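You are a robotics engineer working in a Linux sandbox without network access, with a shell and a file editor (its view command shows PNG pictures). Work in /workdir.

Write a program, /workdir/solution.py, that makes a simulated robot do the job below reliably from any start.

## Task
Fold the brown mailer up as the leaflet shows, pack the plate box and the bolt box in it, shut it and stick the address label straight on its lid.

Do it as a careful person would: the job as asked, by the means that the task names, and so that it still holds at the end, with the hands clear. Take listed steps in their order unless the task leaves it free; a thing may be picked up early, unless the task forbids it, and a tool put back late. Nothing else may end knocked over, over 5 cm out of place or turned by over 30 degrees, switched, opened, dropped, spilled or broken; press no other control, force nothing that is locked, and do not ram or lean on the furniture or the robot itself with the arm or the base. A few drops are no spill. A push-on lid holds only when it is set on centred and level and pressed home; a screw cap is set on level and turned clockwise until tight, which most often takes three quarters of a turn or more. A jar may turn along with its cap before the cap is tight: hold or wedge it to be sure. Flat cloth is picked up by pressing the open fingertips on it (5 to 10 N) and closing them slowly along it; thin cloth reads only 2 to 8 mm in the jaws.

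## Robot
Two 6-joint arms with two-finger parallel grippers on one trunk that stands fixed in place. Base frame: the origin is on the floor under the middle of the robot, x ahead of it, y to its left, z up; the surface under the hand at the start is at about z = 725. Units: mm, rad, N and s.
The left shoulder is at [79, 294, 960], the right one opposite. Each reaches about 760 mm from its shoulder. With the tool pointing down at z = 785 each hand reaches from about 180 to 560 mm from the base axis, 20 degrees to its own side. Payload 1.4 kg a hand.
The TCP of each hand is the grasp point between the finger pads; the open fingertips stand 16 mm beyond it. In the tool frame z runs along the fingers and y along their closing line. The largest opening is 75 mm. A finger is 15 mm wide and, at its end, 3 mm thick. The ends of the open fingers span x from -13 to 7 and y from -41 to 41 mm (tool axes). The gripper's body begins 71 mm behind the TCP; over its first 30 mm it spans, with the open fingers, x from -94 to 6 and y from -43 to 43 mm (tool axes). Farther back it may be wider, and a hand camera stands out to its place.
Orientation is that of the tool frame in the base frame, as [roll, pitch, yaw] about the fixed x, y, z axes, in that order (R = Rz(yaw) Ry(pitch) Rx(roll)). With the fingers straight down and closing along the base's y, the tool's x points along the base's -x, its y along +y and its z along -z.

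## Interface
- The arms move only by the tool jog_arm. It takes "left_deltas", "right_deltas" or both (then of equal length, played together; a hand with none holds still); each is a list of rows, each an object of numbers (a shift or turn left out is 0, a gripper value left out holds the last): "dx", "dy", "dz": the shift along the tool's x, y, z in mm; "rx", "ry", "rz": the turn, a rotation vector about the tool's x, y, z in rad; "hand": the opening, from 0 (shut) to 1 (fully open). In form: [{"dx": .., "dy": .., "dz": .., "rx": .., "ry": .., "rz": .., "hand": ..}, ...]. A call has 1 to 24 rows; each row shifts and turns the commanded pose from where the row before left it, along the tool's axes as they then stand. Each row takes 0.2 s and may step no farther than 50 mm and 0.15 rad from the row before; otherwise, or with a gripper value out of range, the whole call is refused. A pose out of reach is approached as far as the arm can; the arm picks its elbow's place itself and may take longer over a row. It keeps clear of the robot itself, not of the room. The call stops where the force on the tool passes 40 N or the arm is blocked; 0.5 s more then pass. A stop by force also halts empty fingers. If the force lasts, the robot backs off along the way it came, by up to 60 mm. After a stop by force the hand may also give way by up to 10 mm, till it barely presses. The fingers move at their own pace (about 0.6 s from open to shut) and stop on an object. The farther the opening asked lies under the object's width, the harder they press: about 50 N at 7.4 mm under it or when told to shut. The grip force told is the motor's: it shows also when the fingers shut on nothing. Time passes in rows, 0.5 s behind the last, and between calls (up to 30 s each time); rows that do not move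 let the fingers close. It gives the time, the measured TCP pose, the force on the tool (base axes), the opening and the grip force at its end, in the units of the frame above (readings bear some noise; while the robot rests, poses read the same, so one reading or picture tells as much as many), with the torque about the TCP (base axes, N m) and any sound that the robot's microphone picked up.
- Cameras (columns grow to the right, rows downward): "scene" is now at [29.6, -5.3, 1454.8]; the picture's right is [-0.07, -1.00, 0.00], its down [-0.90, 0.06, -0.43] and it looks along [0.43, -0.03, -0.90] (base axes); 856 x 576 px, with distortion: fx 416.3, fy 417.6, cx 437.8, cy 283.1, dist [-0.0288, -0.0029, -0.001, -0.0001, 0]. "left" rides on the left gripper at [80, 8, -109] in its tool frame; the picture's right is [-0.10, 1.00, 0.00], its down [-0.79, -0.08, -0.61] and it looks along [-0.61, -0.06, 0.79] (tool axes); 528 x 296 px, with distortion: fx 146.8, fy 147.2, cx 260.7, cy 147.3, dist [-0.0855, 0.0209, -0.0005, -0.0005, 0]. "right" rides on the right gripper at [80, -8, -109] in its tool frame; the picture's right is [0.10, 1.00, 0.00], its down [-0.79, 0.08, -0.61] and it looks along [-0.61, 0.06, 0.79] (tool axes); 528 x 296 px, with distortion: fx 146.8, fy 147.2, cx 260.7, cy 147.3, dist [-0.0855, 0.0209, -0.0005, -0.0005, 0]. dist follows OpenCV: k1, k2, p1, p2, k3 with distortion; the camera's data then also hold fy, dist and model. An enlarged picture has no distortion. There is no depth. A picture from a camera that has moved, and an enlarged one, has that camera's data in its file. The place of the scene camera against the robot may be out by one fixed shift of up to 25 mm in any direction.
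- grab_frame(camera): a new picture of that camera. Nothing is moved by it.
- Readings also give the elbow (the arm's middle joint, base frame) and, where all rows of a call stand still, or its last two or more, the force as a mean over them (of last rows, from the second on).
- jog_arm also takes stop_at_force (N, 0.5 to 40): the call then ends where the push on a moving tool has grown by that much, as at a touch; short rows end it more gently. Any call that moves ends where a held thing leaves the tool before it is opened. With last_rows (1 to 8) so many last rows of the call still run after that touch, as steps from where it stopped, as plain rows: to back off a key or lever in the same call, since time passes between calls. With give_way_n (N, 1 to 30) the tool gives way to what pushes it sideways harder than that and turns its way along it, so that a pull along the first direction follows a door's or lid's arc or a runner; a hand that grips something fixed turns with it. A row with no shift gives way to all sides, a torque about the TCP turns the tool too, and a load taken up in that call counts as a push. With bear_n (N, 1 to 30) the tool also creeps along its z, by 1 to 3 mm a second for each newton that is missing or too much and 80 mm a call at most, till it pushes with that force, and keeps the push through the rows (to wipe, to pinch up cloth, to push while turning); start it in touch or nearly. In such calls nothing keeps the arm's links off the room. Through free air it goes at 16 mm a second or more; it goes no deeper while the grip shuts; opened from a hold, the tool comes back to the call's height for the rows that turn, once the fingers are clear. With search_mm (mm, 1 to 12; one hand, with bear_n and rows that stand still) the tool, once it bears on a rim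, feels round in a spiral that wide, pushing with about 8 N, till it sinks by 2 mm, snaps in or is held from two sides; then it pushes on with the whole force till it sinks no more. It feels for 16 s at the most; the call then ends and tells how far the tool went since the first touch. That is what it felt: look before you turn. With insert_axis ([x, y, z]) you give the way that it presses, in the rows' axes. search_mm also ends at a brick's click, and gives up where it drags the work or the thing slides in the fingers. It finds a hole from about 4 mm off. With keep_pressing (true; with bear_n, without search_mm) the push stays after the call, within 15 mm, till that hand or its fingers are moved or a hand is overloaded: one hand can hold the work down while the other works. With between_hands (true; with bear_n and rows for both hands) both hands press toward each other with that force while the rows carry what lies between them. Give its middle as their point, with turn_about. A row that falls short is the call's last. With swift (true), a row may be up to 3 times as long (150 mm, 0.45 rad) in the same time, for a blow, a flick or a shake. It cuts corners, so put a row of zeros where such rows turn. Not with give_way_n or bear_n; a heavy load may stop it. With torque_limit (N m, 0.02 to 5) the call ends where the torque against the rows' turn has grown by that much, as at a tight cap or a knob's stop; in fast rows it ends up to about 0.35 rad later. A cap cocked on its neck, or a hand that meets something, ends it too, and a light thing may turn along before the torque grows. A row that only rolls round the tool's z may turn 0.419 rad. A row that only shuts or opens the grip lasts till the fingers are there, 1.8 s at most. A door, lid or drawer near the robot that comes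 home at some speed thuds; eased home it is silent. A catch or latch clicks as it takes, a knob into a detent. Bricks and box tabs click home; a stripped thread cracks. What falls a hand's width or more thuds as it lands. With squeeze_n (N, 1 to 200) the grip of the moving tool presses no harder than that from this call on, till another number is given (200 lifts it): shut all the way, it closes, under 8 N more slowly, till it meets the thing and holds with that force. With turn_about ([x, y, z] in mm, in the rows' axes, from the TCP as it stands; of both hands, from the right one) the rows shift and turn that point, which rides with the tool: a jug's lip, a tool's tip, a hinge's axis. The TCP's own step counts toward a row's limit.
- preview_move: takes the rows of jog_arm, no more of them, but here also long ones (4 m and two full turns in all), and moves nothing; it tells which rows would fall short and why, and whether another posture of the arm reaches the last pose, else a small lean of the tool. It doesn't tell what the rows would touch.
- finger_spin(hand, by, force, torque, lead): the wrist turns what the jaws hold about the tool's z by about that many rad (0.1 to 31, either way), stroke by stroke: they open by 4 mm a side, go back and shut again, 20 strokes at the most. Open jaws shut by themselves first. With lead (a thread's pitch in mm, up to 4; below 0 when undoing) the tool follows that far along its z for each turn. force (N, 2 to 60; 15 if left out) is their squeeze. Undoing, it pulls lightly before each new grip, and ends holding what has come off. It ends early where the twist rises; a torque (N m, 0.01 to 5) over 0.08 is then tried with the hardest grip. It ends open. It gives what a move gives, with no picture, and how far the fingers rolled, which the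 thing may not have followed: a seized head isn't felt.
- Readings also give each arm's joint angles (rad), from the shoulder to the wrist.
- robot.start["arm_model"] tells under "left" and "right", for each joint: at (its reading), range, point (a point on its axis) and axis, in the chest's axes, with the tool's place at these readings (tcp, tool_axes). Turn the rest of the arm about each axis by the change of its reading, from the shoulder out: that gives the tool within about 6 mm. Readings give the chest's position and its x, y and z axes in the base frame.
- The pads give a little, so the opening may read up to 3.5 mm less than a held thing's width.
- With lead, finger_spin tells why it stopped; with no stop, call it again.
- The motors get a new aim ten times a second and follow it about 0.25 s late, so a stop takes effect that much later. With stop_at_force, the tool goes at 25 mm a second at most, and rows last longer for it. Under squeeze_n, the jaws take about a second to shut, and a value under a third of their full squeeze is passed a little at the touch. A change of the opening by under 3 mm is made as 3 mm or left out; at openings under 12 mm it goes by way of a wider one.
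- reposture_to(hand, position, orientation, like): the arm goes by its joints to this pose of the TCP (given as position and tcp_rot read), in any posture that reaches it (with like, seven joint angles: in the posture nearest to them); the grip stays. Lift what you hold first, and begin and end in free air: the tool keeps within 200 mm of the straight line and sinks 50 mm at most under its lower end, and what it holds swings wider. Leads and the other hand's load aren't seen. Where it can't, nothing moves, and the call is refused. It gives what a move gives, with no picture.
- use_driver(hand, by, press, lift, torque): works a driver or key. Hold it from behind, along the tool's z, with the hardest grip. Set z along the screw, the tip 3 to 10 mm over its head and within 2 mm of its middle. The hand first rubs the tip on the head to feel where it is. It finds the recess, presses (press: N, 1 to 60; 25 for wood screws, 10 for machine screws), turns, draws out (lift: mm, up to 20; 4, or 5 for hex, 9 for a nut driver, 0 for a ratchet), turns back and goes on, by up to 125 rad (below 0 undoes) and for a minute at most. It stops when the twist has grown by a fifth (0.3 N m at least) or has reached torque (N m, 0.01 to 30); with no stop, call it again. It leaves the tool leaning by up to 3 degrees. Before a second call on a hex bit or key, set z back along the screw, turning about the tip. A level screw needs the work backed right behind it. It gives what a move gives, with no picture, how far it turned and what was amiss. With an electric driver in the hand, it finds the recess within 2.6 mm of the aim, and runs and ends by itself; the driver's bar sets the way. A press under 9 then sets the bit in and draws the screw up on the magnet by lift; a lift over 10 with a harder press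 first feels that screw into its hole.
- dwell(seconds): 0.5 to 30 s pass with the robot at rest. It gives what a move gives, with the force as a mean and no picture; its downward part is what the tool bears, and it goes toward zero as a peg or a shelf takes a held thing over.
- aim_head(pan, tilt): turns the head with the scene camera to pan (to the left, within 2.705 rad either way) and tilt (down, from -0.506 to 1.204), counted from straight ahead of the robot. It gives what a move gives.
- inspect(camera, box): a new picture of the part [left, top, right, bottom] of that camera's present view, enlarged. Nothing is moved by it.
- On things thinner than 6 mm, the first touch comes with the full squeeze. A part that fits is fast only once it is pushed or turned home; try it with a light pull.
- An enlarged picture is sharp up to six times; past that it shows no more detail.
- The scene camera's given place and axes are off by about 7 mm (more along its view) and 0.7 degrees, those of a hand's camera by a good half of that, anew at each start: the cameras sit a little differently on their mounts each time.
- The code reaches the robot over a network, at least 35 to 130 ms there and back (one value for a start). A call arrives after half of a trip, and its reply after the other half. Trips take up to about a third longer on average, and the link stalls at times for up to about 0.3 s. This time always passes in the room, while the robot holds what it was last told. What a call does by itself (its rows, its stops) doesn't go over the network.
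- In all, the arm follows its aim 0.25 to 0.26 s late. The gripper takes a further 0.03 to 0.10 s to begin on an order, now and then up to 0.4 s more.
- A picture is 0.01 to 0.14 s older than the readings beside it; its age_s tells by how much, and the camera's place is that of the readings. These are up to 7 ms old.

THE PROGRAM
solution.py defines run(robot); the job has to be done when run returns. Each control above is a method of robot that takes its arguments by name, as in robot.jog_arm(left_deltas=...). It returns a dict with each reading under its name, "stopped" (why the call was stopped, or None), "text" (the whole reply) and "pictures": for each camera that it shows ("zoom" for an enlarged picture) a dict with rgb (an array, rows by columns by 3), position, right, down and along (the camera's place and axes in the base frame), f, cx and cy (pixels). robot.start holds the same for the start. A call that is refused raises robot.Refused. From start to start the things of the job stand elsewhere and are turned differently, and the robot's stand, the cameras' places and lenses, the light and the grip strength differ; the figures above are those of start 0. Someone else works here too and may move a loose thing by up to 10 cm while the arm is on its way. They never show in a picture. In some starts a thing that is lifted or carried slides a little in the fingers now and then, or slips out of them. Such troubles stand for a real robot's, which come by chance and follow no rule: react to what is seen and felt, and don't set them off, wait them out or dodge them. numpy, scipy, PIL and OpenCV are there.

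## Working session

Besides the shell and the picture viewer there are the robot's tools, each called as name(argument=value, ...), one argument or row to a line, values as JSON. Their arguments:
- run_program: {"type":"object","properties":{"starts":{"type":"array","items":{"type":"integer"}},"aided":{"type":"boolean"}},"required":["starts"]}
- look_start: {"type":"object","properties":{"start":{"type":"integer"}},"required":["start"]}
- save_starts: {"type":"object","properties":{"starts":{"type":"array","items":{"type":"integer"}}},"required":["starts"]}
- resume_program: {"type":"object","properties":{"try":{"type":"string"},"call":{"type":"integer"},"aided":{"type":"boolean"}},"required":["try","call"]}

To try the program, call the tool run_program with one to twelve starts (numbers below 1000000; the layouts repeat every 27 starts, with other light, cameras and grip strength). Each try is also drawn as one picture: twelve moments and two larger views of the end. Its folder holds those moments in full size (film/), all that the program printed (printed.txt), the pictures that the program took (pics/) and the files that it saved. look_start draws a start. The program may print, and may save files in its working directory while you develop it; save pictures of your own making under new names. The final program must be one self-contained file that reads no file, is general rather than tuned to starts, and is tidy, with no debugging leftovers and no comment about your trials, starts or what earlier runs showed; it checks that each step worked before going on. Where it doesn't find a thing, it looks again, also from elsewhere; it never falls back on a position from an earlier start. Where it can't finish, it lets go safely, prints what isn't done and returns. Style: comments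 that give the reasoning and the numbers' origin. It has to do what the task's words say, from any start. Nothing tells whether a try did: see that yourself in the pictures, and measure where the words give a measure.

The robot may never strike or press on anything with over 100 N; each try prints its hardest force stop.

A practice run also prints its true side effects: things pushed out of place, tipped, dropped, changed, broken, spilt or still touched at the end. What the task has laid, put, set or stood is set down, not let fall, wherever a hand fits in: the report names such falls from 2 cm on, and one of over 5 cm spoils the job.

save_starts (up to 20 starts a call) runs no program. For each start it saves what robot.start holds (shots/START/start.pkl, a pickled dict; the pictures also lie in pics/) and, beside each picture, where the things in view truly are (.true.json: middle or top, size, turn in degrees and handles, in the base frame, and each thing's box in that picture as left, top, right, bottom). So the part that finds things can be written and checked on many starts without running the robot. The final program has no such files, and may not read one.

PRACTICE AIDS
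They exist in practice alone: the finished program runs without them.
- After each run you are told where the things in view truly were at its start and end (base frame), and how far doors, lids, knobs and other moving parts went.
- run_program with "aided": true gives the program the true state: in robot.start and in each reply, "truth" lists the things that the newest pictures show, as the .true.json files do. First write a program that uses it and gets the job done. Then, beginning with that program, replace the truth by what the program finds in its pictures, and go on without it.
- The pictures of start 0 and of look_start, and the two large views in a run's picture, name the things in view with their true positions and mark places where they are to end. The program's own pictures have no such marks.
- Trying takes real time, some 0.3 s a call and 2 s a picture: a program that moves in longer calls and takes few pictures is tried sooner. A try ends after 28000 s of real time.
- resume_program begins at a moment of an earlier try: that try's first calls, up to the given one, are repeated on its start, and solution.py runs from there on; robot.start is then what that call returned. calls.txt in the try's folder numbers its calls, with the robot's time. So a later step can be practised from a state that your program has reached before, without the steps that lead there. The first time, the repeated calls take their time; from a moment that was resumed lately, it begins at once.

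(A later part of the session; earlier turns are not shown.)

```bash
cd /workdir && cat src/r_label.py src/s_steps.py devlayer.py whole.py exp.py build.sh
```

```text
    # ------------------------------------------------------------ labelling

    def label_grips(self):
        """The right hand's best grips on the label where it lies."""
        feeder, options = Frame(self.blocks["label"].centre, self.blocks["label"].yaw), []
        tree = cKDTree(np.vstack([cloud for name, cloud in self.things.items() if name != "label"]))
        for corner, lean, flip in itertools.product((1, -1), range(-45, 46, 15), (0, 180)):
            grip = LabelGrip(corner, lean, flip)
            aims = [a.placed(feeder) for a in (*grip.hooking(), *grip.peeling())]
            room = min(100 * self.reach("right", aims), self.clearance("right", aims, tree).min() + 16)
            options.append((min(room, 15) - 0.05 * abs(lean - 20 * corner), grip))
        options.sort(key=lambda option: -option[0])
        self.note("label grips", *[f"{s:.0f}:{g.corner}/{g.lean}/{g.flip}" for s, g in options[:6]])
        return [grip for score, grip in options[:5] if score > options[0][0] - 5]

    def take_label(self, grip):
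        rig, hand, block = self.rig, "right", self.blocks["label"]
        feeder = Frame(block.centre, block.yaw)
        hover, *hook = grip.hooking()
        self.travel(hand, hover.placed(feeder))
        mend = rig.settle(hand, hover.placed(feeder))
        view = self.view(hand)
        seen, matched, whole = fit_block(view, "label", block, (8, 8, 2, 0, 0, 4))
        self.note(f"hover {(seen.centre - block.centre) * 10} {seen.yaw - block.yaw:.1f} share {matched:.2f} {whole:.2f}")
        self.seen_block(view, seen)
        feeder = Frame(seen.centre, seen.yaw)
        rig.go({hand: [mend(a.placed(feeder)) for a in hook]}, step=5)
        self.trace("hooked", hand)
        rig.go({hand: [mend(grip.pinching(PEEL, w).placed(feeder)) for w in np.r_[np.linspace(hover.opening, 0, 8), 0, 0]]}, squeeze_n=200)
        self.trace("pinched", hand)
        rig.go({hand: [mend(a.placed(feeder)) for a in grip.peeling()]}, step=4)
        self.trace("peeled", hand)
        del self.things["label"]

    def dab(self, points, force):
        """Presses on each of the points (mailer frame) with a shut fingertip of the left hand. It draws
        towards the front as it does so: a push the other way lets the tuck jump out."""
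        rig, options = self.rig, [[Aim(p, R, 0, at=fingertip(R, UP, -2)).placed(self.mailer) for p in points] for R in ATTITUDES if R[2, 2] < -0.85]
        aims = max(options, key=lambda aims: min(self.reach("left", [a.moved(up * UP) for a in aims for up in (0, 50)]), 0.3) - 0.3 * aims[0].R[2, 2])
        self.travel("left", aims[0].moved(35 * UP))
        mend, push = rig.settle("left", aims[0].moved(15 * UP)), self.mailer.R @ vec(0, -2.5, -force)
        for aim in map(mend, aims):
            rig.go({"left": [aim.moved(12 * UP), aim, aim.moved(0, force=-6 * UP)] + [aim.moved(0, force=push)] * 3 + [aim, aim.moved(12 * UP)]}, step=10)
        self.let_go("left", 35)

    def lay_label(self, grip):
        rig, hand, spot = self.rig, "right", Frame(self.mailer(LABEL_SPOT), self.mailer.yaw)
        hover, *lay = [a.placed(spot) for a in grip.laying()]
        held = grip.held()
        self.carry(hand, held, hover.moved(25 * UP))
        mend = rig.settle(hand, hover)
        p, R = rig.pose(hand)
        block = Block(p + R @ held.centre, R @ held.R, held.size)
        view = self.view("scene", block.points())
        seen, matched, whole = fit_block(view, "label", block, (8, 8, 1, 2, 2, 8))
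        self.note(f"held {(seen.centre - block.centre) @ block.R * 10} {np.degrees(rotvec(block.R.T @ seen.R)) * 10} share {matched:.2f} {whole:.2f}")
        self.seen_block(view, seen)
        # Slide and turn the hand in the label's plane till the label lies as planned.
        slip = Frame((seen.centre - block.centre) @ block.R * (1 - UP), np.degrees(rotvec(block.R.T @ seen.R))[2])
        undo = Frame(-slip.origin @ slip.R, -slip.yaw)
        aims = [mend(a.placed(undo).placed(spot)) for a in grip.laying() + [grip.pinching(SLOPE, 20)]]
        rig.go({hand: aims[0]})
        self.trace("hover", hand)
        rig.go({hand: aims[1:5]}, step=4)
        self.trace("laid", hand)
        rig.go({hand: [aims[-1]] * 3})
        self.trace("open", hand)
        rig.go({hand: [aims[-1].moved(a.point - aims[4].point) for a in aims[5:7]]}, step=5)
        self.trace("away", hand)
        self.travel(hand, self.home(hand))

    # ------------------------------------------------------------ the steps and their checks

    def withdraw(self):
        """Opens the hands a little, and backs them out along their fingers and upwards."""
        for hand in sorted(HANDS, key=lambda h: h == self.holding):
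            here = self.rig.here(hand).moved(0, min(self.rig.opening(hand) + 14, OPEN))
            if np.linalg.norm(here.point - self.home(hand).point) > 40:
                back = here.moved(-35 * here.R[:, 2])
                try:
                    self.rig.go({hand: [here] * 3 + [back, back.moved(45 * UP)]}, step=12, squeeze_n=200)
                except Blocked:
                    pass
        self.holding = None

    def ensure(self, what, done, step, *doubts, tries=3):
        """Takes `step` till a look at the mailer shows that it is `done`."""
        for count in range(tries + 1):
            if done():
                return
            if count == tries:
                raise GiveUp(what)
            self.begun(what, count)
            try:
                step()
                self.park()
            except Blocked as reason:
                self.note(f"BLOCKED {what}: {reason}")
                self.trace("blocked", "left")
                self.withdraw()
                self.park()
            if self.look(*doubts) < 0.55:
                self.release()
                self.find_mailer()
                self.look(*doubts, place=(15, 4))

    def begun(self, what, count):
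        pass

    def get_ready(self):
        self.robot.aim_head(pan=0.08, tilt=1.05)
        if self.find_mailer() < 0.5:
            raise GiveUp("the mailer is not to be seen")
        self.note_room()
        self.calibrate()
        self.look()
        self.note_room()

    def note_room(self):
        view = self.view("scene")
        self.edge, self.things["leaflet"] = locate_edge(view, self.table), locate_leaflet(view, self.table)
        missing = self.survey(SIZES)
        if missing:
            raise GiveUp(f"the {missing[0]} is not to be seen")
        self.park()

    def fold_walls(self):
        within = lambda low, high, *creases: lambda: low <= self.bent(*creases) <= high
        # The inner side walls can be pried only while nothing else stands in the hand's way.
        for hand in HANDS:
            inner = f"{hand} inner"
            pries = [Pry(hand, crease(inner, {}), 61, way * AWAY, lean) for lean in (22, 40) for way in (1, -1)]
            self.ensure(f"the {hand} side does not come off the table", within(11, 70, f"{hand} top", inner),
                        lambda: self.start_flap(inner, pries), sweep(inner, -10, 30))
        pries = [Pry(hand, crease("front", {}, x=SIDE[hand] * 45), 62, vec(-SIDE[hand], 0, 0), 35) for hand in HANDS]
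        self.ensure("the front wall does not come off the table", within(11, 110, "front"),
                    lambda: self.start_flap("front", pries), sweep("front", 0, 40))
        self.ensure("the front wall does not stand", within(66, 110, "front"), self.fold_front, sweep("front", 0, 100, 10))
        moves = [BackFold(hand) for hand in HANDS]
        move = max(moves, key=lambda move: sum(self.best_place(work)[0] for work in (move.pry.work, move.work)))
        wing = f"{move.hand} wing"
        self.ensure("the lid does not come off the table", within(11, 70, wing), lambda: self.start_flap(wing, [move.pry]), sweep(wing, 0, 40))
        self.ensure("the back wall does not stand", within(66, 110, "back"), lambda: self.fold_back(move),
                    sweep("back", 0, 100, 10), sweep(wing, -20, 40), *[sweep(f"{hand} back ear", -40, 20) for hand in HANDS])

    def fold_side(self, hand):
        within = lambda low, high, *creases: lambda: low <= self.bent(*creases) <= high
        move, wing = SideRoll(hand), f"{hand} wing"
        self.arrange(together(move.work, move.ear, self.handle() or move.stand))
        for wall in ("back", "front"):
            ear = f"{hand} {wall} ear"
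            self.ensure(f"the {ear} is not folded in", within(72, 115, ear), lambda: self.fold_ear(hand, wall),
                        sweep(ear, -40, 120), sweep(wall, 60, 100, 10), sweep(wing, -20, 60))
        for wall in ("back", "front"):
            self.ensure(f"the {wall} wall has sunk", within(73, 115, wall), lambda: self.right_wall(hand, wall), sweep(wall, 60, 100, 10), sweep(wing, -20, 60))
        self.ensure(f"the {wing} is in the way", within(-40, 14, wing), lambda: self.flatten_wing(hand), sweep(wing, -20, 60))
        if not self.handle():
            self.release()
        self.ensure(f"the {hand} side wall is not locked", lambda: self.side_closed(hand), lambda: self.close_side(move),
                    [move.shape(up, over) for up, over in ((0, 20), (25, 40), (50, 40), (50, 70), (50, 100), (70, 140))],
                    *[sweep(wall, 70, 100, 10) for wall in ("back", "front")])

    def pack_boxes(self):
        for name in ("plate box", "bolt box"):
            self.ensure(f"the {name} is not packed", lambda: name in self.packed, lambda: self.pack(name))

    def shut(self):
        """Shuts the box where the label can be laid on it too, and gives the grip for that."""
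        for hand in HANDS:
            wing = f"{hand} wing"
            self.ensure(f"the {wing} is not folded in", lambda: 78 <= self.bent(wing) <= 110, lambda: self.fold_wing(hand), sweep(wing, -20, 120))
        grips = self.label_grips()
        shutting = together(TuckFold(self.angles).work, LidFold({**self.angles, "tuck": 68}).work, {"right": [front_grip()]})
        grip = grips[self.arrange(*[together(shutting, grip.work) for grip in grips])]
        self.ensure("the tuck is not folded", lambda: self.bent("tuck") > 50, self.fold_tuck, sweep("lid", -30, 30, 10), sweep("tuck", 0, 100))
        self.ensure("the lid is not shut", lambda: self.bent("lid") > 70, self.fold_lid, sweep("lid", 0, 90, 10))
        self.dab([vec(0, -35, 64)], 11)
        return grip

    def label(self, grip):
        self.park()
        self.look(sweep("lid", 70, 90, 10))
        self.take_label(grip)
        self.lay_label(grip)
        self.dab([LABEL_SPOT + (x, y, 0) for y in (25, 0, -25) for x in (-30, 0, 30)], 11)
        self.park()

# ================= development layer =================
import os, sys, json, pickle, time
sys.path.insert(0, '/workdir')
import dev
from dev import log
np.set_printoptions(precision=0, suppress=True, linewidth=200)
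Job.dry = 'DRY' in os.environ
TRUTH = {}
SHORT = {'front wall': 'front', 'back wall': 'back', 'outer wall': 'outer', 'wall top': 'top', 'inner wall': 'inner', 'lid wing': 'wing', 'tuck flap': 'tuck'}
def pname(n):
    n = n.replace('brown mailer ', '')
    for a, b in SHORT.items(): n = n.replace(a, b)
    return n
def sname(n): return pname(n).replace('left ', 'L').replace('right ', 'R').replace('front ear', 'fe').replace('back ear', 'be')
class Counted:
    def __init__(s, robot): s._r = robot; s.n = 0; s.start = robot.start; s.Refused = robot.Refused; s.take(robot.start)
    def take(s, r):
        for t in r.get('truth') or []: TRUTH[t['name']] = t
        if r.get('truth'): LAST[0] = r['truth']
        if 'zoom' in (r.get('pictures') or {}): PICS[0] = r['pictures']['zoom']
    def __getattr__(s, k):
        f = getattr(s._r, k)
        def g(*a, **kw):
            r = f(*a, **kw); s.n += 1; s.take(r); return r
        return g
VERB = [0]
_jog = Rig.jog
def jog(s, **kw):
    _jog(s, **kw); r = s.reading
    extra = [l for l in r['text'].split('\n') if l and not l.startswith(('left_', 'right_', 'chest', 'time', 'head', 'left joints', 'right joints'))]
    extra = [e for e in extra if not e.startswith('stops so far')]
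    if extra: log(f"{r['time_s']:.0f}s", *[e[:200] for e in extra])
Rig.jog = jog
_go = Rig.go
def go(s, paths, **kw):
    ln = sys._getframe(1); ln = ln.f_back if ln.f_code.co_name in ('play', 'touch', 'press') else ln
    where = f"{ln.f_code.co_name}:{ln.f_lineno}"
    if Job.dry:
        for h, path in paths.items():
            path = path if isinstance(path, list) else [path]
            m = s.margin(h, *stack(path)).min()
            cm = [s.arms[h].command(a) for a in path]
            mc = s.margin(h, np.array([c[0] for c in cm]), np.array([c[1] for c in cm])).min()
            g = min(gap(arm_balls(s.arms[h], *c, a.opening or 0), arm_balls(s.arms[OTHER[h]], *s.commanded[OTHER[h]], s.opening(OTHER[h]))) for a, c in zip(path, cm)) if h == list(paths)[0] else 99
            if min(m, mc) < 0.08 or g < 15: log('WARN', where, h, f'margin {m:.2f} cmd {mc:.2f} gap {g:.0f}')
    if Job.dry and JOB.mailer is not None and ln.f_code.co_name != 'travel':
        for h, path in paths.items():
            if h == JOB.holding: continue
            path = path if isinstance(path, list) else [path]
            for a in path:
                c, r = s.balls(h, a, a.opening if a.opening is not None else s.opening(h)); far = np.linalg.norm(c - a.point, axis=1) > 50
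                for n, cloud in JOB.things.items():
                    d = (cKDTree(cloud).query(c)[0] - r).min()
                    if d < 10: log('NEAR', where, h, n, f'{d:.0f}', JOB.mailer.local(a.point))
                for n in PANELS:
                    d = (cKDTree(JOB.mailer(card_points(JOB.angles, [n]))).query(c[far])[0] - r[far]).min()
                    if d < 6: log('NEAR', where, h, n, f'{d:.0f}', JOB.mailer.local(a.point))
    _go(s, paths, **kw)
    if VERB[0]:
        log(f"{s.reading['time_s']:.0f}s {where}", *[f"{h[0]} e{JOB.mailer.R.T @ (s.tip(h, s.aims[h].at) - s.aims[h].point)} F{JOB.mailer.R.T @ s.force(h)} w{s.opening(h):.0f}" + (f" lag{s.commanded[h][0] - s.read(h)[0]}{np.degrees(rotvec(s.commanded[h][1] @ s.read(h)[1].T))} q{np.degrees(s.reading[h + '_joint angles'])}" if VERB[0] > 1 else '') for h in paths if h != JOB.holding])
Rig.go = go
def note(s, *t): log('  ', *t)
Job.note = note
STRIP = []; DEC = [0]; ONLY = ['']
def addstrip(rgb, tag):
    im = cv2.resize(np.ascontiguousarray(rgb[:, :, ::-1]), (480, 323), interpolation=cv2.INTER_AREA)
    im = (255 * (im / 255.) ** 0.7).astype('uint8'); cv2.putText(im, f'{len(STRIP)} {tag}', (5, 22), 0, 0.7, (0, 255, 255), 2); STRIP.append(im)
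    k = (len(STRIP) - 1) // 12 * 12; L = STRIP[k:]; L = L + [im * 0] * (-len(L) % 4)
    cv2.imwrite(f'strip{k // 12}.jpg', np.vstack([np.hstack(L[i:i + 4]) for i in range(0, len(L), 4)]))
def snap(s, tag='', at=(0, 0, 50), half=120, cam='scene', box=None):
    if s.dry: return
    if cam == 'scene':
        if not hasattr(s, '_scene'): s._scene = s.robot.grab_frame(camera='scene')['pictures']['scene']
        u, v = dev.project(s._scene, s.mailer(*at))[0]; hv = half * 576 / 856
        u = np.clip(u, half, 856 - half); v = np.clip(v, hv, 575 - hv); box = [u - half, v - hv, u + half, v + hv]
    r = s.robot.inspect(camera=cam, box=[int(b) for b in box]) if box is not None else s.robot.grab_frame(camera=cam)
    addstrip(r['pictures']['zoom' if box is not None else cam]['rgb'], tag); tr = r.get('truth') or []
    log(f"SNAP {len(STRIP) - 1} {s.rig.reading['time_s']:.0f}s {tag}:", *sorted(f"{sname(t['name'])}={t['now']:.{DEC[0]}f}" for t in tr if 'now' in t and abs(t['now']) > 1.5 and re.search(ONLY[0], t['name'])),
        *[f"| {t['centre']} yaw {t['yaw']:.0f} tilt {t['tilt']}" for t in tr if t['name'] == 'brown mailer'],
        *[f"| {t['name'][:5]} {Frame(TRUTH['brown mailer']['centre'], TRUTH['brown mailer']['yaw']).local(t['centre'])} {wrap(2 * (t['yaw'] - TRUTH['brown mailer']['yaw'])) / 2:.1f} t{t.get('tilt')}" for t in tr if t['name'] in WATCH])
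WATCH = []
Job.snap = snap
def block(centre, yaw, size):
    g = np.meshgrid(*[np.linspace(-a / 2, a / 2, int(a / 12) + 2) for a in size])
    return Frame(centre, yaw)(np.stack(g, -1).reshape(-1, 3))
def true_look(s, fresh=True):
    if s.dry and s.mailer is not None: return
    if fresh and not s.dry: s.robot.grab_frame(camera='scene')
    t = TRUTH['brown mailer']; s.mailer = Frame([*t['centre'][:2], 725.], t['yaw'])
    for k in ('plate box', 'bolt box'):
        if k in TRUTH: t = TRUTH[k]; s.things[k] = block(t['centre'], t['yaw'], t['size'])
    if 'address label' in TRUTH and 'feeder' not in s.things:
        t = TRUTH['address label']; f = Frame([*t['centre'][:2], 762], t['yaw'])
        s.things['feeder'] = np.vstack([block(f(0, 46, 0), f.yaw, (120, 118, 75)), block(f(0, 0, 38), f.yaw, (90, 75, 1))])
    for n, t in TRUTH.items():
        if 'now' in t: s.angles[pname(n)] = t['now']
def shift(job, hand, spot, goal, n=8):
    a = job.mailer
    job.slide(hand, spot, [Frame(a.origin + (goal.origin - a.origin) * t, a.yaw + wrap(goal.yaw - a.yaw) * t) for t in np.linspace(0, 1, n)[1:]])
def begin(robot, state=None):
    global JOB
    robot = Counted(robot); robot.start = dict(robot.start)
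    if 'arm_model' not in robot.start: robot.start['arm_model'] = pickle.load(open('/workdir/shots/0/start.pkl', 'rb'))['arm_model']
    if 'scene' not in robot.start.get('pictures', {}) or 'left' not in robot.start['pictures']: robot.start['pictures'] = pickle.load(open('/workdir/shots/0/start.pkl', 'rb'))['pictures']
    JOB = job = Job(robot); job.base_calls = 0; job.gauge = None
    if state:
        d = pickle.load(open(state, 'rb'))
        job.rig.commanded = d['cmd']; job.rig.aims = {h: Aim(*a) for h, a in d['aims'].items()}; job.mailer = Frame(*d['mailer']); job.angles = d['angles']; job.things = d['things']; job.blocks = {k: Block(*v) for k, v in d.get('blocks', {}).items()}; job.base_calls = d['n']; job.holding = d.get('holding'); job.edge = d.get('edge', 0); job.packed = d.get('packed', set())
        for h, e in d.get('errors', {}).items(): job.rig.arms[h].errors = e
        job.scene_error = d.get('scene_error', job.scene_error); job.scene = d.get('scene', job.scene); job.rig.mounts = d.get('mounts', job.rig.mounts); job.gauge = d.get('gauge')
        for k, v in d['truth'].items(): TRUTH.setdefault(k, v)
        if Job.dry: robot._r.set(d['cmd'], d['open'])
    return job
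def mark(job, name, quiet=False):
    n = job.base_calls + job.robot.n
    pickle.dump(dict(cmd=job.rig.commanded, aims={h: (a.point, a.R, a.opening, a.force, a.at) for h, a in job.rig.aims.items()}, mailer=(job.mailer.origin, job.mailer.yaw),
                     angles=job.angles, things=job.things, blocks={k: (b.centre, b.R, b.size) for k, b in job.blocks.items()}, n=n, holding=job.holding, edge=job.edge, packed=job.packed, errors={h: job.rig.arms[h].errors for h in HANDS}, scene_error=job.scene_error, scene=job.scene, mounts=job.rig.mounts, gauge=job.gauge, truth=TRUTH, open={h: job.rig.opening(h) for h in HANDS}), open(f'{name}.pkl', 'wb'))
    open('marks.txt', 'a').write(f'{name} {n}\n')
def overlay(job, view, card, tag=''):
    im = np.ascontiguousarray(view.rgb.astype('uint8')); k = 960 / im.shape[1]; im = cv2.resize(im, None, fx=k, fy=k, interpolation=cv2.INTER_CUBIC)
    keep, points, pixels, normals, on = card.rim(view)
    for p, o in zip(pixels, on): cv2.circle(im, tuple(np.round(((p + .5) * k - .5) * 8).astype(int)), 12, (0, 0, 255) if o else (255, 0, 0), -1, cv2.LINE_AA, 3)
    addstrip(im, tag)
LOOKS = [0]
def shown(job, view, card, doubts):
    T = {pname(t['name']): t['now'] for t in LAST[0] if 'now' in t}
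    if SHOW[0] > 1 or (SHOW[0] and doubts): overlay(job, view, card, job.what)
    log('      true/seen', *[f"{sname(n)}={T[n]:.0f}/{card.angles[n]:.0f}{'!' if abs(T[n] - card.angles[n]) > 9 else ''}" for n in sorted(T) if abs(T[n] - job.told.get(n, 0)) > 2.5 or abs(T[n] - card.angles[n]) > 9],
        *[f"| err {card.frame.origin[:2] - t['centre'][:2]} {wrap(card.frame.yaw - t['yaw']):.1f}" for t in LAST[0] if t['name'] == 'brown mailer'])
    job.told = {**job.told, **T}; LOOKS[0] += 1
    pickle.dump(dict(png=cv2.imencode('.png', PICS[0]['rgb'])[1], pic={k: v for k, v in PICS[0].items() if k != 'rgb'}, balls=view.balls, error=job.scene_error, mailer=(job.mailer.origin, job.mailer.yaw),
                     prior=job.angles, doubts=doubts, truth=T, what=job.what, place=[(t['centre'], t['yaw']) for t in LAST[0] if t['name'] == 'brown mailer']), open(f'look{LOOKS[0]:02d}.pkl', 'wb'))
Job.told = {}; Job.what = ''; PICS = [None]
def begun(job, what, count):
    job.what = re.sub('^the | is not| does not', '', what)[:22]
    log(f"== {job.rig.reading['time_s']:.0f}s {job.what}{' RETRY' * bool(count)}")
    if not count and not job.dry: mark(job, re.sub(' ', '_', job.what), quiet=True)
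Job.begun = begun
SHOW = [1]; LAST = [[]]
Job.shown = shown
_look = Job.look
Job.look = lambda s, *a, **k: 1.0 if s.dry else _look(s, *a, **k)
def true_things(job):
    m, a = job.mailer, dict(job.angles); job.mailer = None; true_look(job, False)
    if m is not None: job.mailer, job.angles = m, a
def tr(job, tag, hand='left', cam=True):
    r = job.rig.reading
    tag = f"{tag} w{r[hand + '_gripper_width']:.0f} F{job.mailer.R.T @ job.rig.force(hand)}"
    if cam: job.snap(tag, cam=hand, box=[170, 90, 360, 218])
    else: job.snap(tag)

TRACE = [1]
Job.trace = lambda job, tag, hand: tr(job, tag, hand, TRACE[0] == 2) if TRACE[0] else None
if Job.dry:
    _pose = Rig.pose
    Rig.pose = lambda s, h: (s.aims[h].tcp, s.aims[h].R) if hasattr(s, 'aims') else _pose(s, h)
def home(job): job.park()
def guarded(f):
    def run(robot):
        if Job.dry: return f(robot)
        t0 = time.time()
        try: f(robot)
        except Exception as e:
            import traceback
            log('CRASH', repr(e)[:200], *[f'{t.name}:{t.lineno}' for t in traceback.extract_tb(e.__traceback__)][1:])
            try: JOB.snap('crash')
            except Exception: pass
        log(f'END real {time.time() - t0:.0f}s cpu {time.process_time():.0f}s sim {JOB.rig.reading["time_s"]:.0f}s calls {JOB.robot.n}')
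    return run

def seen_block(job, view, block):
    if not SHOW[0] or job.dry: return
    im = np.ascontiguousarray(view.rgb.astype('uint8')); k = 960 / im.shape[1]; im = cv2.resize(im, None, fx=k, fy=k, interpolation=cv2.INTER_CUBIC)
    for p in block.rim(view)[1]: cv2.circle(im, tuple(np.round(((p + .5) * k - .5) * 8).astype(int)), 12, (255, 0, 0), -1, cv2.LINE_AA, 3)
    addstrip(im, 'block')
Job.seen_block = seen_block
if Job.dry:
    fit_block = lambda view, name, block, *a: (block, 1.0, 1.0)
    def dry_survey(job, names):
        for n in names:
            t = TRUTH['address label' if n == 'label' else n]; job.remember(n, Block(t['centre'], yawed(t['yaw']), SIZES[n]))
        return []
    Job.survey = dry_survey
    def dry_find(job):
        t = TRUTH['brown mailer']; job.park(); job.mailer = Frame([*t['centre'][:2], 725.], t['yaw']); return 1.0
    Job.find_mailer = dry_find
    Job.calibrate = lambda job: None
    _edge = locate_edge
    def locate_leaflet(view, z):
        e = _edge(view, z); f = TRUTH['address label']['centre']; y1 = np.clip(f[1] + 250, -150, 50)
        P = np.array([(e + 440, y, z + h) for y in np.arange(y1 - 420, y1, 10) for h in (0, 40, 80)] + [(x, y1, z + h) for x in np.arange(e + 440, 900, 10) for h in (0, 40, 80)])
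        return P[cKDTree(JOB.mailer(card_points({}))).query(P)[0] > 25]
@guarded
def run(robot):
    job = begin(robot); TRACE[0] = 0
    job.get_ready()
    job.fold_walls()
    for hand in HANDS: job.fold_side(hand)
    job.pack_boxes()
    job.label(job.shut())
@guarded
def run(robot):
    job = begin(robot, '/workdir/runs/103_start10/lid_shut.pkl'); TRACE[0] = 0; VERB[0] = 1; ONLY[0] = 'lid|tuck|front wall'
    WATCH[:] = ['plate box', 'bolt box']
    job.fold_lid(); job.snap('end'); job.park(); job.snap('parked')
#!/bin/bash
# ./build.sh exp.py : core + dev layer + experiment -> solution.py
cd /workdir; cat src/[a-y]_*.py > core.py
if [ -n "$1" ]; then cat core.py devlayer.py $1 > solution.py; else cat core.py src/z_*.py > solution.py; fi
```

```bash
cd /workdir && cat src/d_see.py src/e_things.py src/f_label.py
```

```text
# ---------------------------------------------------------------- pictures

class View:
    """A picture with its camera. `balls` are the parts of the robot that may hide things in it."""

    def __init__(self, picture, balls, error=(np.eye(3), np.zeros(3))):
        rgb = cv2.GaussianBlur(picture["rgb"].astype(np.float32), (0, 0), 0.7)
        total = rgb.sum(-1) + 30
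        # Card differs from table and robot by its warm hue, in shadows too; its faces differ by light.
        self.rgb, self.warm, self.light = rgb, (rgb[..., 0] - rgb[..., 2]) / total, np.log(total)
        self.size = vec(rgb.shape[1], rgb.shape[0])
        u, _, v = np.linalg.svd(np.column_stack([picture[k] for k in ("right", "down", "along")]))
        self.told = np.array(picture["position"], float), u @ v
        self.eye, self.R, self.balls = error[0] @ self.told[0] + error[1], error[0] @ self.told[1], balls
        self.focal, self.centre = vec(picture["f"], picture.get("fy", picture["f"])), vec(picture["cx"], picture["cy"])
        self.dist = np.array(picture.get("dist", np.zeros(5)), float)
        self.card = None                   # set where the mailer may hide the thing that is sought

    def project(self, points):
        p = (points - self.eye) @ self.R
        x, y = np.moveaxis(p[..., :2] / np.maximum(p[..., 2:], 1e-3), -1, 0)
        k1, k2, p1, p2, k3 = self.dist
        r2 = x * x + y * y
        g = 1 + np.minimum(r2, 6) * (k1 + np.minimum(r2, 6) * k2)
        bent = np.stack([x * g + 2 * p1 * x * y + p2 * (r2 + 2 * x * x), y * g + p1 * (r2 + 2 * y * y) + 2 * p2 * x * y], -1)
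        return np.clip(self.centre + self.focal * bent, -9999, 9999)

    def rays(self, pixels):
        seen = (np.asarray(pixels, float).reshape(-1, 1, 2) - self.centre) / self.focal
        flat = cv2.undistortPointsIter(seen, np.eye(3), self.dist, None, None, (3, 30, 1e-6)).reshape(-1, 2)
        return unit(np.c_[flat, np.ones(len(flat))] @ self.R.T)

    def on_level(self, pixels, z):
        rays = self.rays(pixels)
        return self.eye + rays * ((z - self.eye[2]) / rays[:, 2:])

    def sample(self, image, pixels):
        """The image's values at pixels of shape (rows, columns, 2)."""
        return cv2.remap(image, pixels.astype(np.float32), None, cv2.INTER_LINEAR, borderMode=cv2.BORDER_REPLICATE)

    def shows(self, points, margin=4):
        """Which points lie in the picture, with no part of the robot before them."""
        pixels, sight = self.project(points), points - self.eye
        inside = ((pixels > 4) & (pixels < self.size - 5)).all(-1) & (sight @ self.R[:, 2] > 15)
        centres, radii = self.balls[0] - self.eye, self.balls[1] + margin
        far = np.linalg.norm(centres, axis=1) > radii + 12      # the camera's own housing hides nothing
        centres, radii, length = centres[far], radii[far], np.linalg.norm(sight, axis=-1)[:, None]
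        along = np.clip(sight @ centres.T / length, 0, length)
        squared = (centres ** 2).sum(1) - 2 * along * (sight @ centres.T / length) + along ** 2
        if self.card is not None:
            inside &= self.card.cast(self.eye, unit(sight)).min(1) > length[:, 0]
        return inside & (squared > radii ** 2).all(1)

    def move(self, shift, rotation):
        self.eye, self.R = self.eye + shift, turn(rotation) @ self.R

    def error(self):
        """The rigid motion from where the camera was said to be to where it is now taken to be."""
        Q = self.R @ self.told[1].T
        return Q, self.eye - Q @ self.told[0]

    def gradient(self, points, normals):
        """How the points' pictures move along the picture's `normals` per mm in space."""
        steps = self.project(points[:, None] + 0.1 * np.eye(3)) - self.project(points)[:, None]
        return (steps * normals[:, None]).sum(-1) / 0.1

    def profiles(self, image, pixels, normals, reach):
        """The image's slope across edges, from `reach` pixels inside to as many outside."""
        across = np.arange(-reach - 1, reach + 2)[:, None] * normals[:, None]
        along = normals[:, None, ::-1] * (1, -1)
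        values = sum(self.sample(image, pixels[:, None] + across + k * along) for k in (-1.5, 0, 1.5)) / 3
        return values[:, 2:] - values[:, :-2]


def peaks(strength, reach):
    """The place (pixels from the middle) and height of the best peak in each row, near ones preferred."""
    offsets = np.arange(-reach, reach + 1)
    top = np.zeros_like(strength)
    top[:, 1:-1] = strength[:, 1:-1] * (strength[:, 1:-1] >= np.maximum(strength[:, :-2], strength[:, 2:]))
    best = np.clip((np.minimum(top, 4) * np.exp(-0.7 * (offsets / reach) ** 2)).argmax(1), 1, 2 * reach - 1)
    a, b, c = (strength[np.arange(len(best)), best + k] for k in (-1, 0, 1))
    return offsets[best] + np.clip(0.5 * (c - a) / np.maximum(2 * b - a - c, 1e-6), -1, 1), top[np.arange(len(best)), best]


# ---------------------------------------------------------------- seeing the mailer

NAMES = list(PANELS)
CREASES = NAMES[1:]


def _outlines(pitch=5):
    """Points along every panel's outline: panel, place, outward direction; and the panels as a map."""
    rows, chart = [], np.zeros((len(NAMES), 900, 1000), np.uint8)
    for i, name in enumerate(NAMES):
        outline = np.array(PANELS[name][3], float)
        cv2.fillPoly(chart[i], [np.round((outline + (250, 135)) * 2).astype(np.int32)], 1)
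        sense = np.sign(cv2.contourArea(outline.astype(np.float32), True))
        for a, b in zip(outline, np.roll(outline, -1, 0)):
            count = int(np.linalg.norm(b - a) / pitch) + 1
            out = sense * unit(b - a)[::-1] * (1, -1)
            rows += [(i, *(a + (b - a) * (k + 0.5) / count), 0, *out, 0) for k in range(count)]
    rows = np.array(rows)
    return rows[:, 0].astype(int), rows[:, 1:4], rows[:, 4:], chart


RIM_PANEL, RIM_POINT, RIM_OUT, CHART = _outlines()
# CARRIES[i, j]: turning crease j moves panel i.
CARRIES = np.zeros((len(NAMES), len(NAMES)), bool)
for _i, _name in enumerate(NAMES[1:], 1):
    CARRIES[_i] = CARRIES[NAMES.index(PANELS[_name][0])] | (np.arange(len(NAMES)) == _i)


class Card:
    """The mailer in a given place and shape, as a camera would see it."""

    def __init__(self, frame, angles):
        poses = panel_poses(angles)
        self.frame, self.angles = frame, angles
        self.R = np.array([frame.R @ poses[name][0] for name in NAMES])
        self.t = np.array([frame(poses[name][1]) for name in NAMES])

    def cast(self, eye, rays):
        """Distances along the rays to every panel (inf for a miss), as rays by panels."""
        origin = np.einsum("pji,pj->pi", self.R, eye - self.t)
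        way = np.einsum("pji,nj->npi", self.R, rays)
        distance = -origin[:, 2] / (way[..., 2] + 1e-12)
        cell = np.clip((origin[:, :2] + way[..., :2] * distance[..., None] + (250, 135)) * 2 + 0.5, 0, (999, 899)).astype(int)
        hit = CHART[np.arange(len(NAMES)), cell[..., 1], cell[..., 0]] * (distance > 0)
        return np.where(hit, distance, np.inf)

    def rim(self, view):
        """The outline points that show as edges: their numbers, places, pixels and outward normals
        in the picture, and whether other card lies behind them."""
        R = self.R[RIM_PANEL]
        points = np.einsum("nij,nj->ni", R, RIM_POINT) + self.t[RIM_PANEL]
        out, face = np.einsum("nij,nj->ni", R, RIM_OUT), R[..., 2]
        rays = unit(points - view.eye)
        aside = unit(np.cross(rays, np.cross(face, out)) + 1e-9)
        aside *= np.sign((aside * out).sum(1, keepdims=True))
        # Of the card's two faces, the one that reaches farther out makes the outline.
        points = points + CARD / 2 * np.sign((aside * face).sum(1, keepdims=True)) * face
        length = np.linalg.norm(points - view.eye, axis=1)
        keep = np.flatnonzero(view.shows(points) & (np.abs((rays * face).sum(1)) > 0.08))
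        points, aside, length, panel = points[keep], aside[keep], length[keep], RIM_PANEL[keep]
        inside = self.cast(view.eye, unit(points - 2.5 * aside - view.eye))
        inside[np.arange(len(keep)), panel] = np.inf
        outside = self.cast(view.eye, unit(points + 3 * aside - view.eye))
        behind, depth = outside.argmin(1), outside.min(1)
        flush = (np.abs(depth - length) < 12) & (np.abs((self.R[behind, :, 2] * face[keep]).sum(1)) > 0.9)
        good = (inside.min(1) > length - 5) & (depth > length - 8) & ~flush & ((behind != panel) | np.isinf(depth))
        keep, points, aside = keep[good], points[good], aside[good]
        pixels = view.project(points)
        along = unit(view.project(points + np.cross(face, out)[keep]) - pixels + 1e-9)
        normals = along[:, ::-1] * (1, -1)
        normals *= np.sign(((view.project(points + aside) - pixels) * normals).sum(1, keepdims=True))
        return keep, points, pixels, normals, np.isfinite(depth[good])

    def edges(self, view, reach):
        """The rim, and for each of its points how edge-like the picture is along its normal (1: just so)."""
        keep, points, pixels, normals, on_card = self.rim(view)
        if not len(keep):
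            return keep, points, normals, np.zeros((0, 2 * reach + 1))
        # Across a card's edge the hue falls by about 0.08 within two pixels, the light changes by 10 % or more.
        hue = -view.profiles(view.warm, pixels, normals, reach) / 0.025
        light = np.abs(view.profiles(view.light, pixels, normals, reach)) / 0.05
        return keep, points, normals, np.where(on_card[:, None], np.minimum(light, 2 + 0.1 * light), hue)

    def motion(self, keep, points):
        """How the points move with x, y, yaw and each crease angle (mm per mm or degree)."""
        axis = np.array([self.R[i] @ vec(PANELS[n][2][1], -PANELS[n][2][0], 0) for i, n in enumerate(CREASES, 1)])
        pivot = np.array([self.R[i] @ vec(*PANELS[n][1], 0) + self.t[i] for i, n in enumerate(CREASES, 1)])
        folds = np.cross(axis, points[:, None] - pivot) * CARRIES[RIM_PANEL[keep], 1:, None]
        spin = np.cross(UP, points - self.frame.origin)[:, None]
        return np.concatenate([np.tile(np.eye(3)[:2], (len(keep), 1, 1)), np.radians(spin), np.radians(folds)], 1)


def fit_card(views, card, slack, reaches=(16, 12, 8, 5, 4, 3, 3)):
    """Fits place and shape of the card, and the cameras' poses, to the edges in the views.
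    `slack` gives how uncertain each is: "place" and "camera" as (mm, degrees), creases in degrees.
    Returns the card, for each point of its outline whether it was found, and the remaining covariance."""
    mm, deg = slack.get("place", (0, 0))
    prior = [mm, mm, deg] + [slack.get(name, 0) for name in CREASES]
    own = len(prior)
    prior = np.array(prior + list(np.repeat(slack.get("camera", (0, 0)), 3)) * len(views), float) + 1e-4
    moved = np.zeros(len(prior))
    for reach in reaches:
        rows, errors, found = [], [], []
        for i, view in enumerate(views):
            keep, points, normals, strength = card.edges(view, reach)
            offset, height = peaks(strength, reach)
            slope = view.gradient(points, normals)
            row = np.zeros((len(keep), len(prior)))
            row[:, :own] = (card.motion(keep, points) * slope[:, None]).sum(-1)
            row[:, own + 6 * i:own + 6 * i + 6] = np.c_[-slope, np.radians(np.cross(slope, points - view.eye))]
            # The outline is known to about 1 mm, and its picture to half a pixel.
            noise = np.hypot(0.5, np.linalg.norm(slope, axis=1))
            rows.append((row / noise[:, None])[height > 1])
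            errors.append((offset / noise)[height > 1])
            found.append((height > 1) & (np.abs(offset) < 1.5 * noise))
        rows, errors, step = np.vstack(rows), np.concatenate(errors), np.zeros(len(prior))
        for scale in np.linspace(max(reach / 2, 1), max(reach / 6, 0.8), 4):
            # Neighbouring points err together, so four of them count as one.
            weight = 0.25 / (1 + ((errors - rows @ step) / scale) ** 2) ** 2
            normal = (rows.T * weight) @ rows + np.diag(prior ** -2.0)
            step = np.linalg.solve(normal, (rows.T * weight) @ errors - moved / prior ** 2)
        moved += step
        frame = Frame(card.frame.origin + vec(*step[:2], 0), card.frame.yaw + step[2])
        card = Card(frame, {n: card.angles.get(n, 0.0) + d for n, d in zip(CREASES, step[3:])})
        for view, part in zip(views, step[own:].reshape(-1, 6)):
            view.move(part[:3], np.radians(part[3:]))
    return card, np.concatenate(found), np.linalg.inv(normal)


def share(found):
    """The share of an outline that was found; a short one counts for less."""
    return found.sum() / (len(found) + 10)


def likeliest(view, card, shapes):
    """The card in that of the `shapes` (angles of the same creases) which explains the view best."""
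    best, carried = (-np.inf,), CARRIES[:, [NAMES.index(name) for name in shapes[0]]].any(1)
    slack = {name: 8 if name in shapes[0] else 4 for name in np.array(NAMES)[carried]}
    for shape in [{}] + shapes:
        fitted, found, _ = fit_card([view], Card(card.frame, {**card.angles, **shape}), slack, (24, 14, 8, 4, 4))
        # A chance edge lies at about 0.4 of all places; the shape that was expected wins a draw.
        best = max(best, ((found - 0.5).sum() + 2 * (not shape), fitted), key=lambda b: b[0])
    return best[1]


class Map:
    """A view redrawn as if from straight above, for things at height z; rows run along x, columns along y."""

    LOW, HIGH = vec(140, -700), vec(900, 800)

    def __init__(self, view, z, cell):
        self.cell, self.z = cell, z
        x, y = np.meshgrid(*[np.arange(a, b, cell) for a, b in zip(self.LOW, self.HIGH)], indexing="ij")
        self.points = np.stack([x, y, 0 * x + z], -1)
        pixels = view.project(self.points)
        self.rgb, self.warm = view.sample(view.rgb, pixels), view.sample(view.warm, pixels)
        self.seen = view.shows(self.points.reshape(-1, 3)).reshape(x.shape)
        # Most of this part before the robot is bare table, which gives the camera's colour cast.
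        self.middle = self.seen & (x > 320) & (x < 680) & (np.abs(y) < 550)


def locate_card(view, angles, z):
    """Searches the whole table for the card in the given shape, by its brown outline."""
    chart = Map(view, z + CARD, 4)
    warm = chart.warm - np.percentile(chart.warm[chart.middle], 35)
    brown = (np.clip(warm / 0.03 - 2, -1, 1) * chart.seen * (warm < 0.25)).astype(np.float32)
    best, half = (-np.inf,), 100
    for yaw in range(-180, 180, 4):
        points = Frame(vec(400, 0, z), yaw)(card_points(angles))
        shadow = view.on_level(view.project(points), z + CARD)[:, :2] - (400, 0)
        mask = np.zeros((2 * half + 1,) * 2, np.uint8)
        mask[tuple(np.clip(np.round(shadow / chart.cell).astype(int) + half, 0, 2 * half).T)] = 1
        mask = cv2.morphologyEx(mask, cv2.MORPH_CLOSE, np.ones((6, 6)))
        kernel = 2.0 * mask - cv2.dilate(mask, np.ones((13, 13)))
        score = cv2.filter2D(brown, -1, kernel.astype(np.float32), borderType=cv2.BORDER_CONSTANT) / np.abs(kernel).sum()
        cell = np.unravel_index(score.argmax(), score.shape)
        if score[cell] > best[0]:
            best = score[cell], Frame(chart.points[cell] - CARD * UP, yaw)
    return best


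class Calibration:
    """Finds the errors of both arms' readings from hand pictures of the flat blank. The blank's own place
    is part of the answer, so that hands and scene camera end up in one frame."""

    def __init__(self, rig, frame):
        self.rig, self.first, self.shots = rig, frame, []
        self.slack = np.r_[Arm.SLACK, Arm.SLACK, 15, 15, 1]
        self.found = np.zeros(len(self.slack))

    def frame(self, found=None):
        x, y, yaw = (self.found if found is None else found)[-3:]
        return Frame(self.first.origin + vec(x, y, 0), self.first.yaw + yaw)

    def errors(self, hand, found):
        return found[:-3].reshape(2, -1)[HANDS.index(hand)]

    def add_view(self, hand, view, covariance):
        """Adds a hand picture whose pose has been fitted to the blank."""
        read, eye, R = self.rig.read(hand), self.frame().local(view.eye), self.frame().R.T @ view.R
        # Play in the joints adds about half a millimetre and a fifth of a degree to the picture's own doubt.
        white = np.linalg.inv(np.linalg.cholesky(covariance + np.diag(np.repeat((0.5, 0.2), 3) ** 2)))

        def miss(found):
            (Q, t), frame = self.rig.camera_error(hand, read, self.errors(hand, found)), self.frame(found)
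            return white @ np.r_[frame(eye) - Q @ view.told[0] - t, np.degrees(rotvec(frame.R @ R @ (Q @ view.told[1]).T))]
        return self.add(miss)

    def add_touch(self, hand):
        """Adds that the hand's fingertips now stand on the blank."""
        read = self.rig.read(hand)

        def miss(found):
            p, R = self.rig.arms[hand].true(*read, self.errors(hand, found))
            return vec(((p + R @ TIP)[2] - self.first.origin[2] - CARD) / 0.5)
        return self.add(miss)

    def add(self, miss):
        """Takes in a function that gives a measurement's misses in standard deviations."""
        here = miss(self.found)
        self.shots.append((miss, np.array([miss(self.found + 0.01 * d) - here for d in np.diag(self.slack)]).T / 0.01))
        slopes = np.vstack([slope for _, slope in self.shots])
        for scale in (50, 10, 6, 6):
            misses = [miss(self.found) for miss, _ in self.shots]
            weight = np.concatenate([0 * m + 1 / (1 + m @ m / scale ** 2) for m in misses])
            step = np.linalg.solve((slopes.T * weight) @ slopes + np.eye(len(self.slack)),
                                   (slopes.T * weight) @ np.concatenate(misses) + self.found / self.slack)
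            self.found = self.found - step * self.slack
        for hand in HANDS:
            self.rig.arms[hand].errors = self.errors(hand, self.found)
        return np.array([np.linalg.norm(m) for m in misses])


# ---------------------------------------------------------------- seeing the boxes and the label

# Length, width and height (mm), measured off rectified pictures.
SIZES = {"plate box": (125, 46, 20), "bolt box": (95, 50, 19), "label": (90, 75, 0)}
# The label lies on top of its feeder: the feeder's size, and how far its middle is behind the label's.
FEEDER, FEEDER_BEHIND = (120, 118, 75), 46


class Block:
    """A cuboid: its middle, its axes and its size along them."""

    def __init__(self, centre, R, size):
        self.centre, self.R, self.size = np.asarray(centre, float), R, np.asarray(size, float)

    def __call__(self, *p):
        return self.centre + np.asarray(p[0] if len(p) == 1 else p, float) @ self.R.T

    @property
    def yaw(self):
        return np.degrees(np.arctan2(self.R[1, 0], self.R[0, 0]))

    def points(self, pitch=10):
        grid = np.meshgrid(*[np.linspace(-a / 2, a / 2, int(a / pitch) + 2) for a in self.size])
        return self(np.stack(grid, -1).reshape(-1, 3))

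    def rim(self, view):
        """Points on the outline as the view shows it: places, pixels, outward normals, the edges' numbers."""
        eye, rows = (view.eye - self.centre) @ self.R, []
        for number, (a, signs) in enumerate(itertools.product(range(3), itertools.product((-1, 1), repeat=2))):
            middle = np.insert(signs, a, 0) * self.size / 2
            facing = np.delete(np.insert(signs, a, 0) * (eye - middle) > 0, a)
            if facing[0] != facing[1]:
                way = np.eye(3)[a]
                rows += [(*(middle + t * way), *way, number) for t in np.arange(3 - self.size[a] / 2, self.size[a] / 2 - 2, 3)]
        rows = np.array(rows)
        rows = rows[view.shows(self(rows[:, :3]))]
        points = self(rows[:, :3])
        pixels = view.project(points)
        normals = unit(view.project(points + rows[:, 3:6] @ self.R.T) - pixels + 1e-9)[:, ::-1] * (1, -1)
        normals *= np.sign(((pixels - view.project(self.centre)) * normals).sum(1, keepdims=True))
        return points, pixels, normals, rows[:, 6].astype(int)


def tint(view, name):
    """A picture in which the named thing is about 1 higher than table and card."""
    r, g, b = np.moveaxis(view.rgb, -1, 0)
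    if name == "label":
        return np.log(view.rgb.min(-1) + 20) / 0.5
    return (2 * g - r - b if name == "plate box" else b - r) / (r + g + b + 30) / 0.17


def fit_block(view, name, block, slack, reaches=(12, 8, 5, 3, 2, 2)):
    """Fits a block to the thing's outline. `slack` says how far it may shift (mm) along and turn (degrees)
    about its own axes, `reaches` how far edges are sought (mm). Returns the block, the share of the shown
    outline that was found, and the share of the whole outline that is."""
    # Blur makes a bright outline look wider; that is the seventh unknown, in pixels.
    image, prior, moved = tint(view, name), np.r_[slack, 0.7] + 1e-4, np.zeros(7)
    for reach in reaches:
        points, pixels, normals, _ = block.rim(view)
        if len(points) < 12:
            return block, 0.0, 0.0
        slope = view.gradient(points, normals)
        scale = np.linalg.norm(slope, axis=1)
        reach = int(max(reach * np.median(scale), 3))
        offset, height = peaks(-view.profiles(image, pixels, normals, reach) / 0.12, reach)
        noise = np.hypot(0.4, 0.5 * scale)
        rows = np.c_[slope @ block.R, np.radians(np.cross(points - block.centre, slope) @ block.R), 0 * scale + 1] / noise[:, None]
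        errors, step = (offset - moved[6]) / noise, np.zeros(7)
        for spread in np.linspace(reach / np.median(noise) / 2, 1.5, 5):
            weight = 0.25 * (height > 1) / (1 + ((errors - rows @ step) / spread) ** 2) ** 2
            step = np.linalg.solve((rows.T * weight) @ rows + np.diag(prior ** -2.0), (rows.T * weight) @ errors - moved / prior ** 2)
        moved += step
        block = Block(block(step[:3]), block.R @ turn(np.radians(step[3:6])), block.size)
    found = (height > 1) & (np.abs(errors) < 3)
    return block, found.mean(), found.sum() * 3 / (2 * block.size.sum())


def locate_thing(view, name, floor, size=None):
    """Searches the view for the named thing, lying level on the height `floor`. Gives None if it does not show."""
    size = vec(*(size or SIZES[name]))
    chart = Map(view, floor + size[2] * 0.6, 2.5)
    image = view.sample(tint(view, name), view.project(chart.points))
    if not chart.seen.any():
        return None
    level = np.median(image[chart.seen]) + (0.6 if name == "label" else 0.3)
    mask = cv2.morphologyEx(((image > level) & chart.seen).astype(np.uint8), cv2.MORPH_CLOSE, np.ones((3, 3)))
    best = 0.45, None
    for outline in cv2.findContours(mask, cv2.RETR_EXTERNAL, cv2.CHAIN_APPROX_NONE)[0]:
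        (column, row), sides, angle = cv2.minAreaRect(outline)
        if not 0.3 < np.prod(sides) * chart.cell ** 2 / np.prod(size[:2]) < 2.5:
            continue
        centre = vec(*(Map.LOW + chart.cell * vec(row, column)), floor + size[2] / 2)
        for spin in (0, 90, -12, 12):
            guess = Block(centre, yawed(spin - angle + 90 * (sides[0] > sides[1])), size)
            block, matched, whole = fit_block(view, name, guess, (20, 20, 0, 0, 0, 20), (20, 14, 8, 5, 3, 2, 2))
            if name == "label":
                block = upright_label(view, block)
            if block is not None and matched > 0.7 and whole > best[0]:
                best = whole, block
    return best[1]


def upright_label(view, block):
    """Turns the block so that its y runs from the barcode to the address; None if it has no barcode."""
    bands = block(np.array([[(x, y, 0) for x in range(-28, 29, 2) for y in ys] for ys in ((-22, -18, -14), (14, 18, 22), (-35, -34, -33))]))
    low, high, margin = view.sample(view.light, view.project(bands)).mean(1)
    # The barcode is half black, the band opposite to it nearly blank.
    if abs(high - low) < 0.15 or min(low, high) > margin - 0.15:
        return None
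    return Block(block.centre, block.R @ yawed(180 * (high < low)), block.size)


def locate_edge(view, z):
    """The x of the table's near edge: there the picture darkens towards the robot over most of its width."""
    x, y = np.meshgrid(np.arange(120, 380, 3.0), np.arange(-450, 600, 10.0), indexing="ij")
    light = view.sample(view.light, view.project(np.stack([x, y, 0 * x + z], -1)))
    # Other such lines belong to the floor and the robot's stand, which are much darker than the table.
    score = (np.clip(light[4:] - light[:-4], 0, 0.3) * (light[4:] > np.median(light[-10:], 0) - 0.5)).mean(1)
    return x[score.argmax() + 2, 0]


def locate_leaflet(view, z):
    """Points on a fence round the leaflet. It is brighter than the table, and between table and card in hue."""
    chart = Map(view, z, 5)
    plain = chart.middle & (chart.warm < np.percentile(chart.warm[chart.middle], 35) + 0.03)
    warm, white = [image - np.median(image[plain]) for image in (chart.warm, chart.rgb.min(-1))]
    mask = ((warm > 0.012) & (warm < 0.07) & (white > 0) & chart.seen & (chart.points[..., 0] > 550)).astype(np.uint8)
    mask = cv2.morphologyEx(cv2.morphologyEx(mask, cv2.MORPH_CLOSE, np.ones((3, 3))), cv2.MORPH_OPEN, np.ones((3, 3)))
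    outlines = [o for o in cv2.findContours(mask, cv2.RETR_EXTERNAL, cv2.CHAIN_APPROX_NONE)[0] if cv2.contourArea(o) > 300]
    cells = np.vstack([np.zeros((0, 2), int)] + [o[::2, 0] for o in outlines])
    return np.vstack([chart.points[cells[:, 1], cells[:, 0]] + height * UP for height in (0, 40, 80)])


# ---------------------------------------------------------------- holding the label

# Where the leaflet shows the label's middle: on the shut lid, clear of the print by its hinge (mailer frame).
LABEL_SPOT = vec(4, -9, 64)
# The label stands 25 mm over its feeder's edge, and the fingers take about half of that.
OVERHANG, BITE = 25, 13
# The fingers' slope as they lay the label down; at this the scene camera still sees its face.
SLOPE = 28
# The label lets go of its feeder once it is bent back by this much; at half of it the feeder is dragged along.
PEEL = 69


class LabelGrip:
    """A pinch on a corner of the label's overhang; from a corner it peels easily, from the middle it lifts
    the feeder. All aims are in the frame of the label lying flat."""

    def __init__(self, corner, lean, flip):
        self.corner, self.lean, self.flip = corner, lean, flip
        self.hinge = Hinge(vec(32 * corner, OVERHANG - SIZES["label"][1] / 2, 0), vec(0, -1, 0))
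        self.work = {"right": [aim.moved(LABEL_SPOT) for aim in self.laying()[::2]]}

    def finger(self, point, angle, opening):
        """The tip of the finger on the glued side at `point`."""
        R = self.hinge.astride(angle, vec(-1, 0, 0), self.lean) @ yawed(self.flip)
        return Aim(point, R, opening, at=TIP - vec(0, np.sign(R[:, 1] @ self.hinge.normal(angle)) * opening / 2, 0))

    def pinching(self, angle, opening=0):
        return self.finger(self.hinge.at(angle, OVERHANG - BITE), angle, opening)

    def hooking(self, angle=PEEL):
        """The lower finger meets the label's edge and carries it up round the feeder's edge, with the
        upper one opened just enough to pass over the feeder."""
        hinge, opening = self.hinge, min((BITE * sin(angle) + 18) / cos(angle), OPEN)
        arc = [hinge.at(a, OVERHANG - 1) - BITE * hinge.along(angle) for a in np.linspace(0, angle, 5)]
        before = arc[0] - 8 * hinge.normal(angle)
        return [self.finger(point, angle, opening) for point in (before + 25 * hinge.along(angle), before, *arc)]

    def peeling(self, angle=PEEL):
        return [self.pinching(angle).moved(vec(0, back, up)) for back, up in ((3, 8), (28, 45), (28, 75))]

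    def held(self):
        """The label in the tool's frame: it stands out flat between the fingers."""
        aim = self.pinching(0)
        return Block(-aim.tcp @ aim.R, aim.R.T, SIZES["label"])

    def laying(self):
        """The far edge comes down first, then the label is rolled down towards the fingers."""
        span = SIZES["label"][1] - OVERHANG
        arc = [self.pinching(SLOPE).moved(span * vec(0, 1 - cos(a), sin(a))) for a in np.linspace(SLOPE, 0, 4)]
        return [arc[0].moved(15 * UP), *arc, arc[-1].moved(vec(0, -25, 0)), arc[-1].moved(vec(0, -45, 30))]
```

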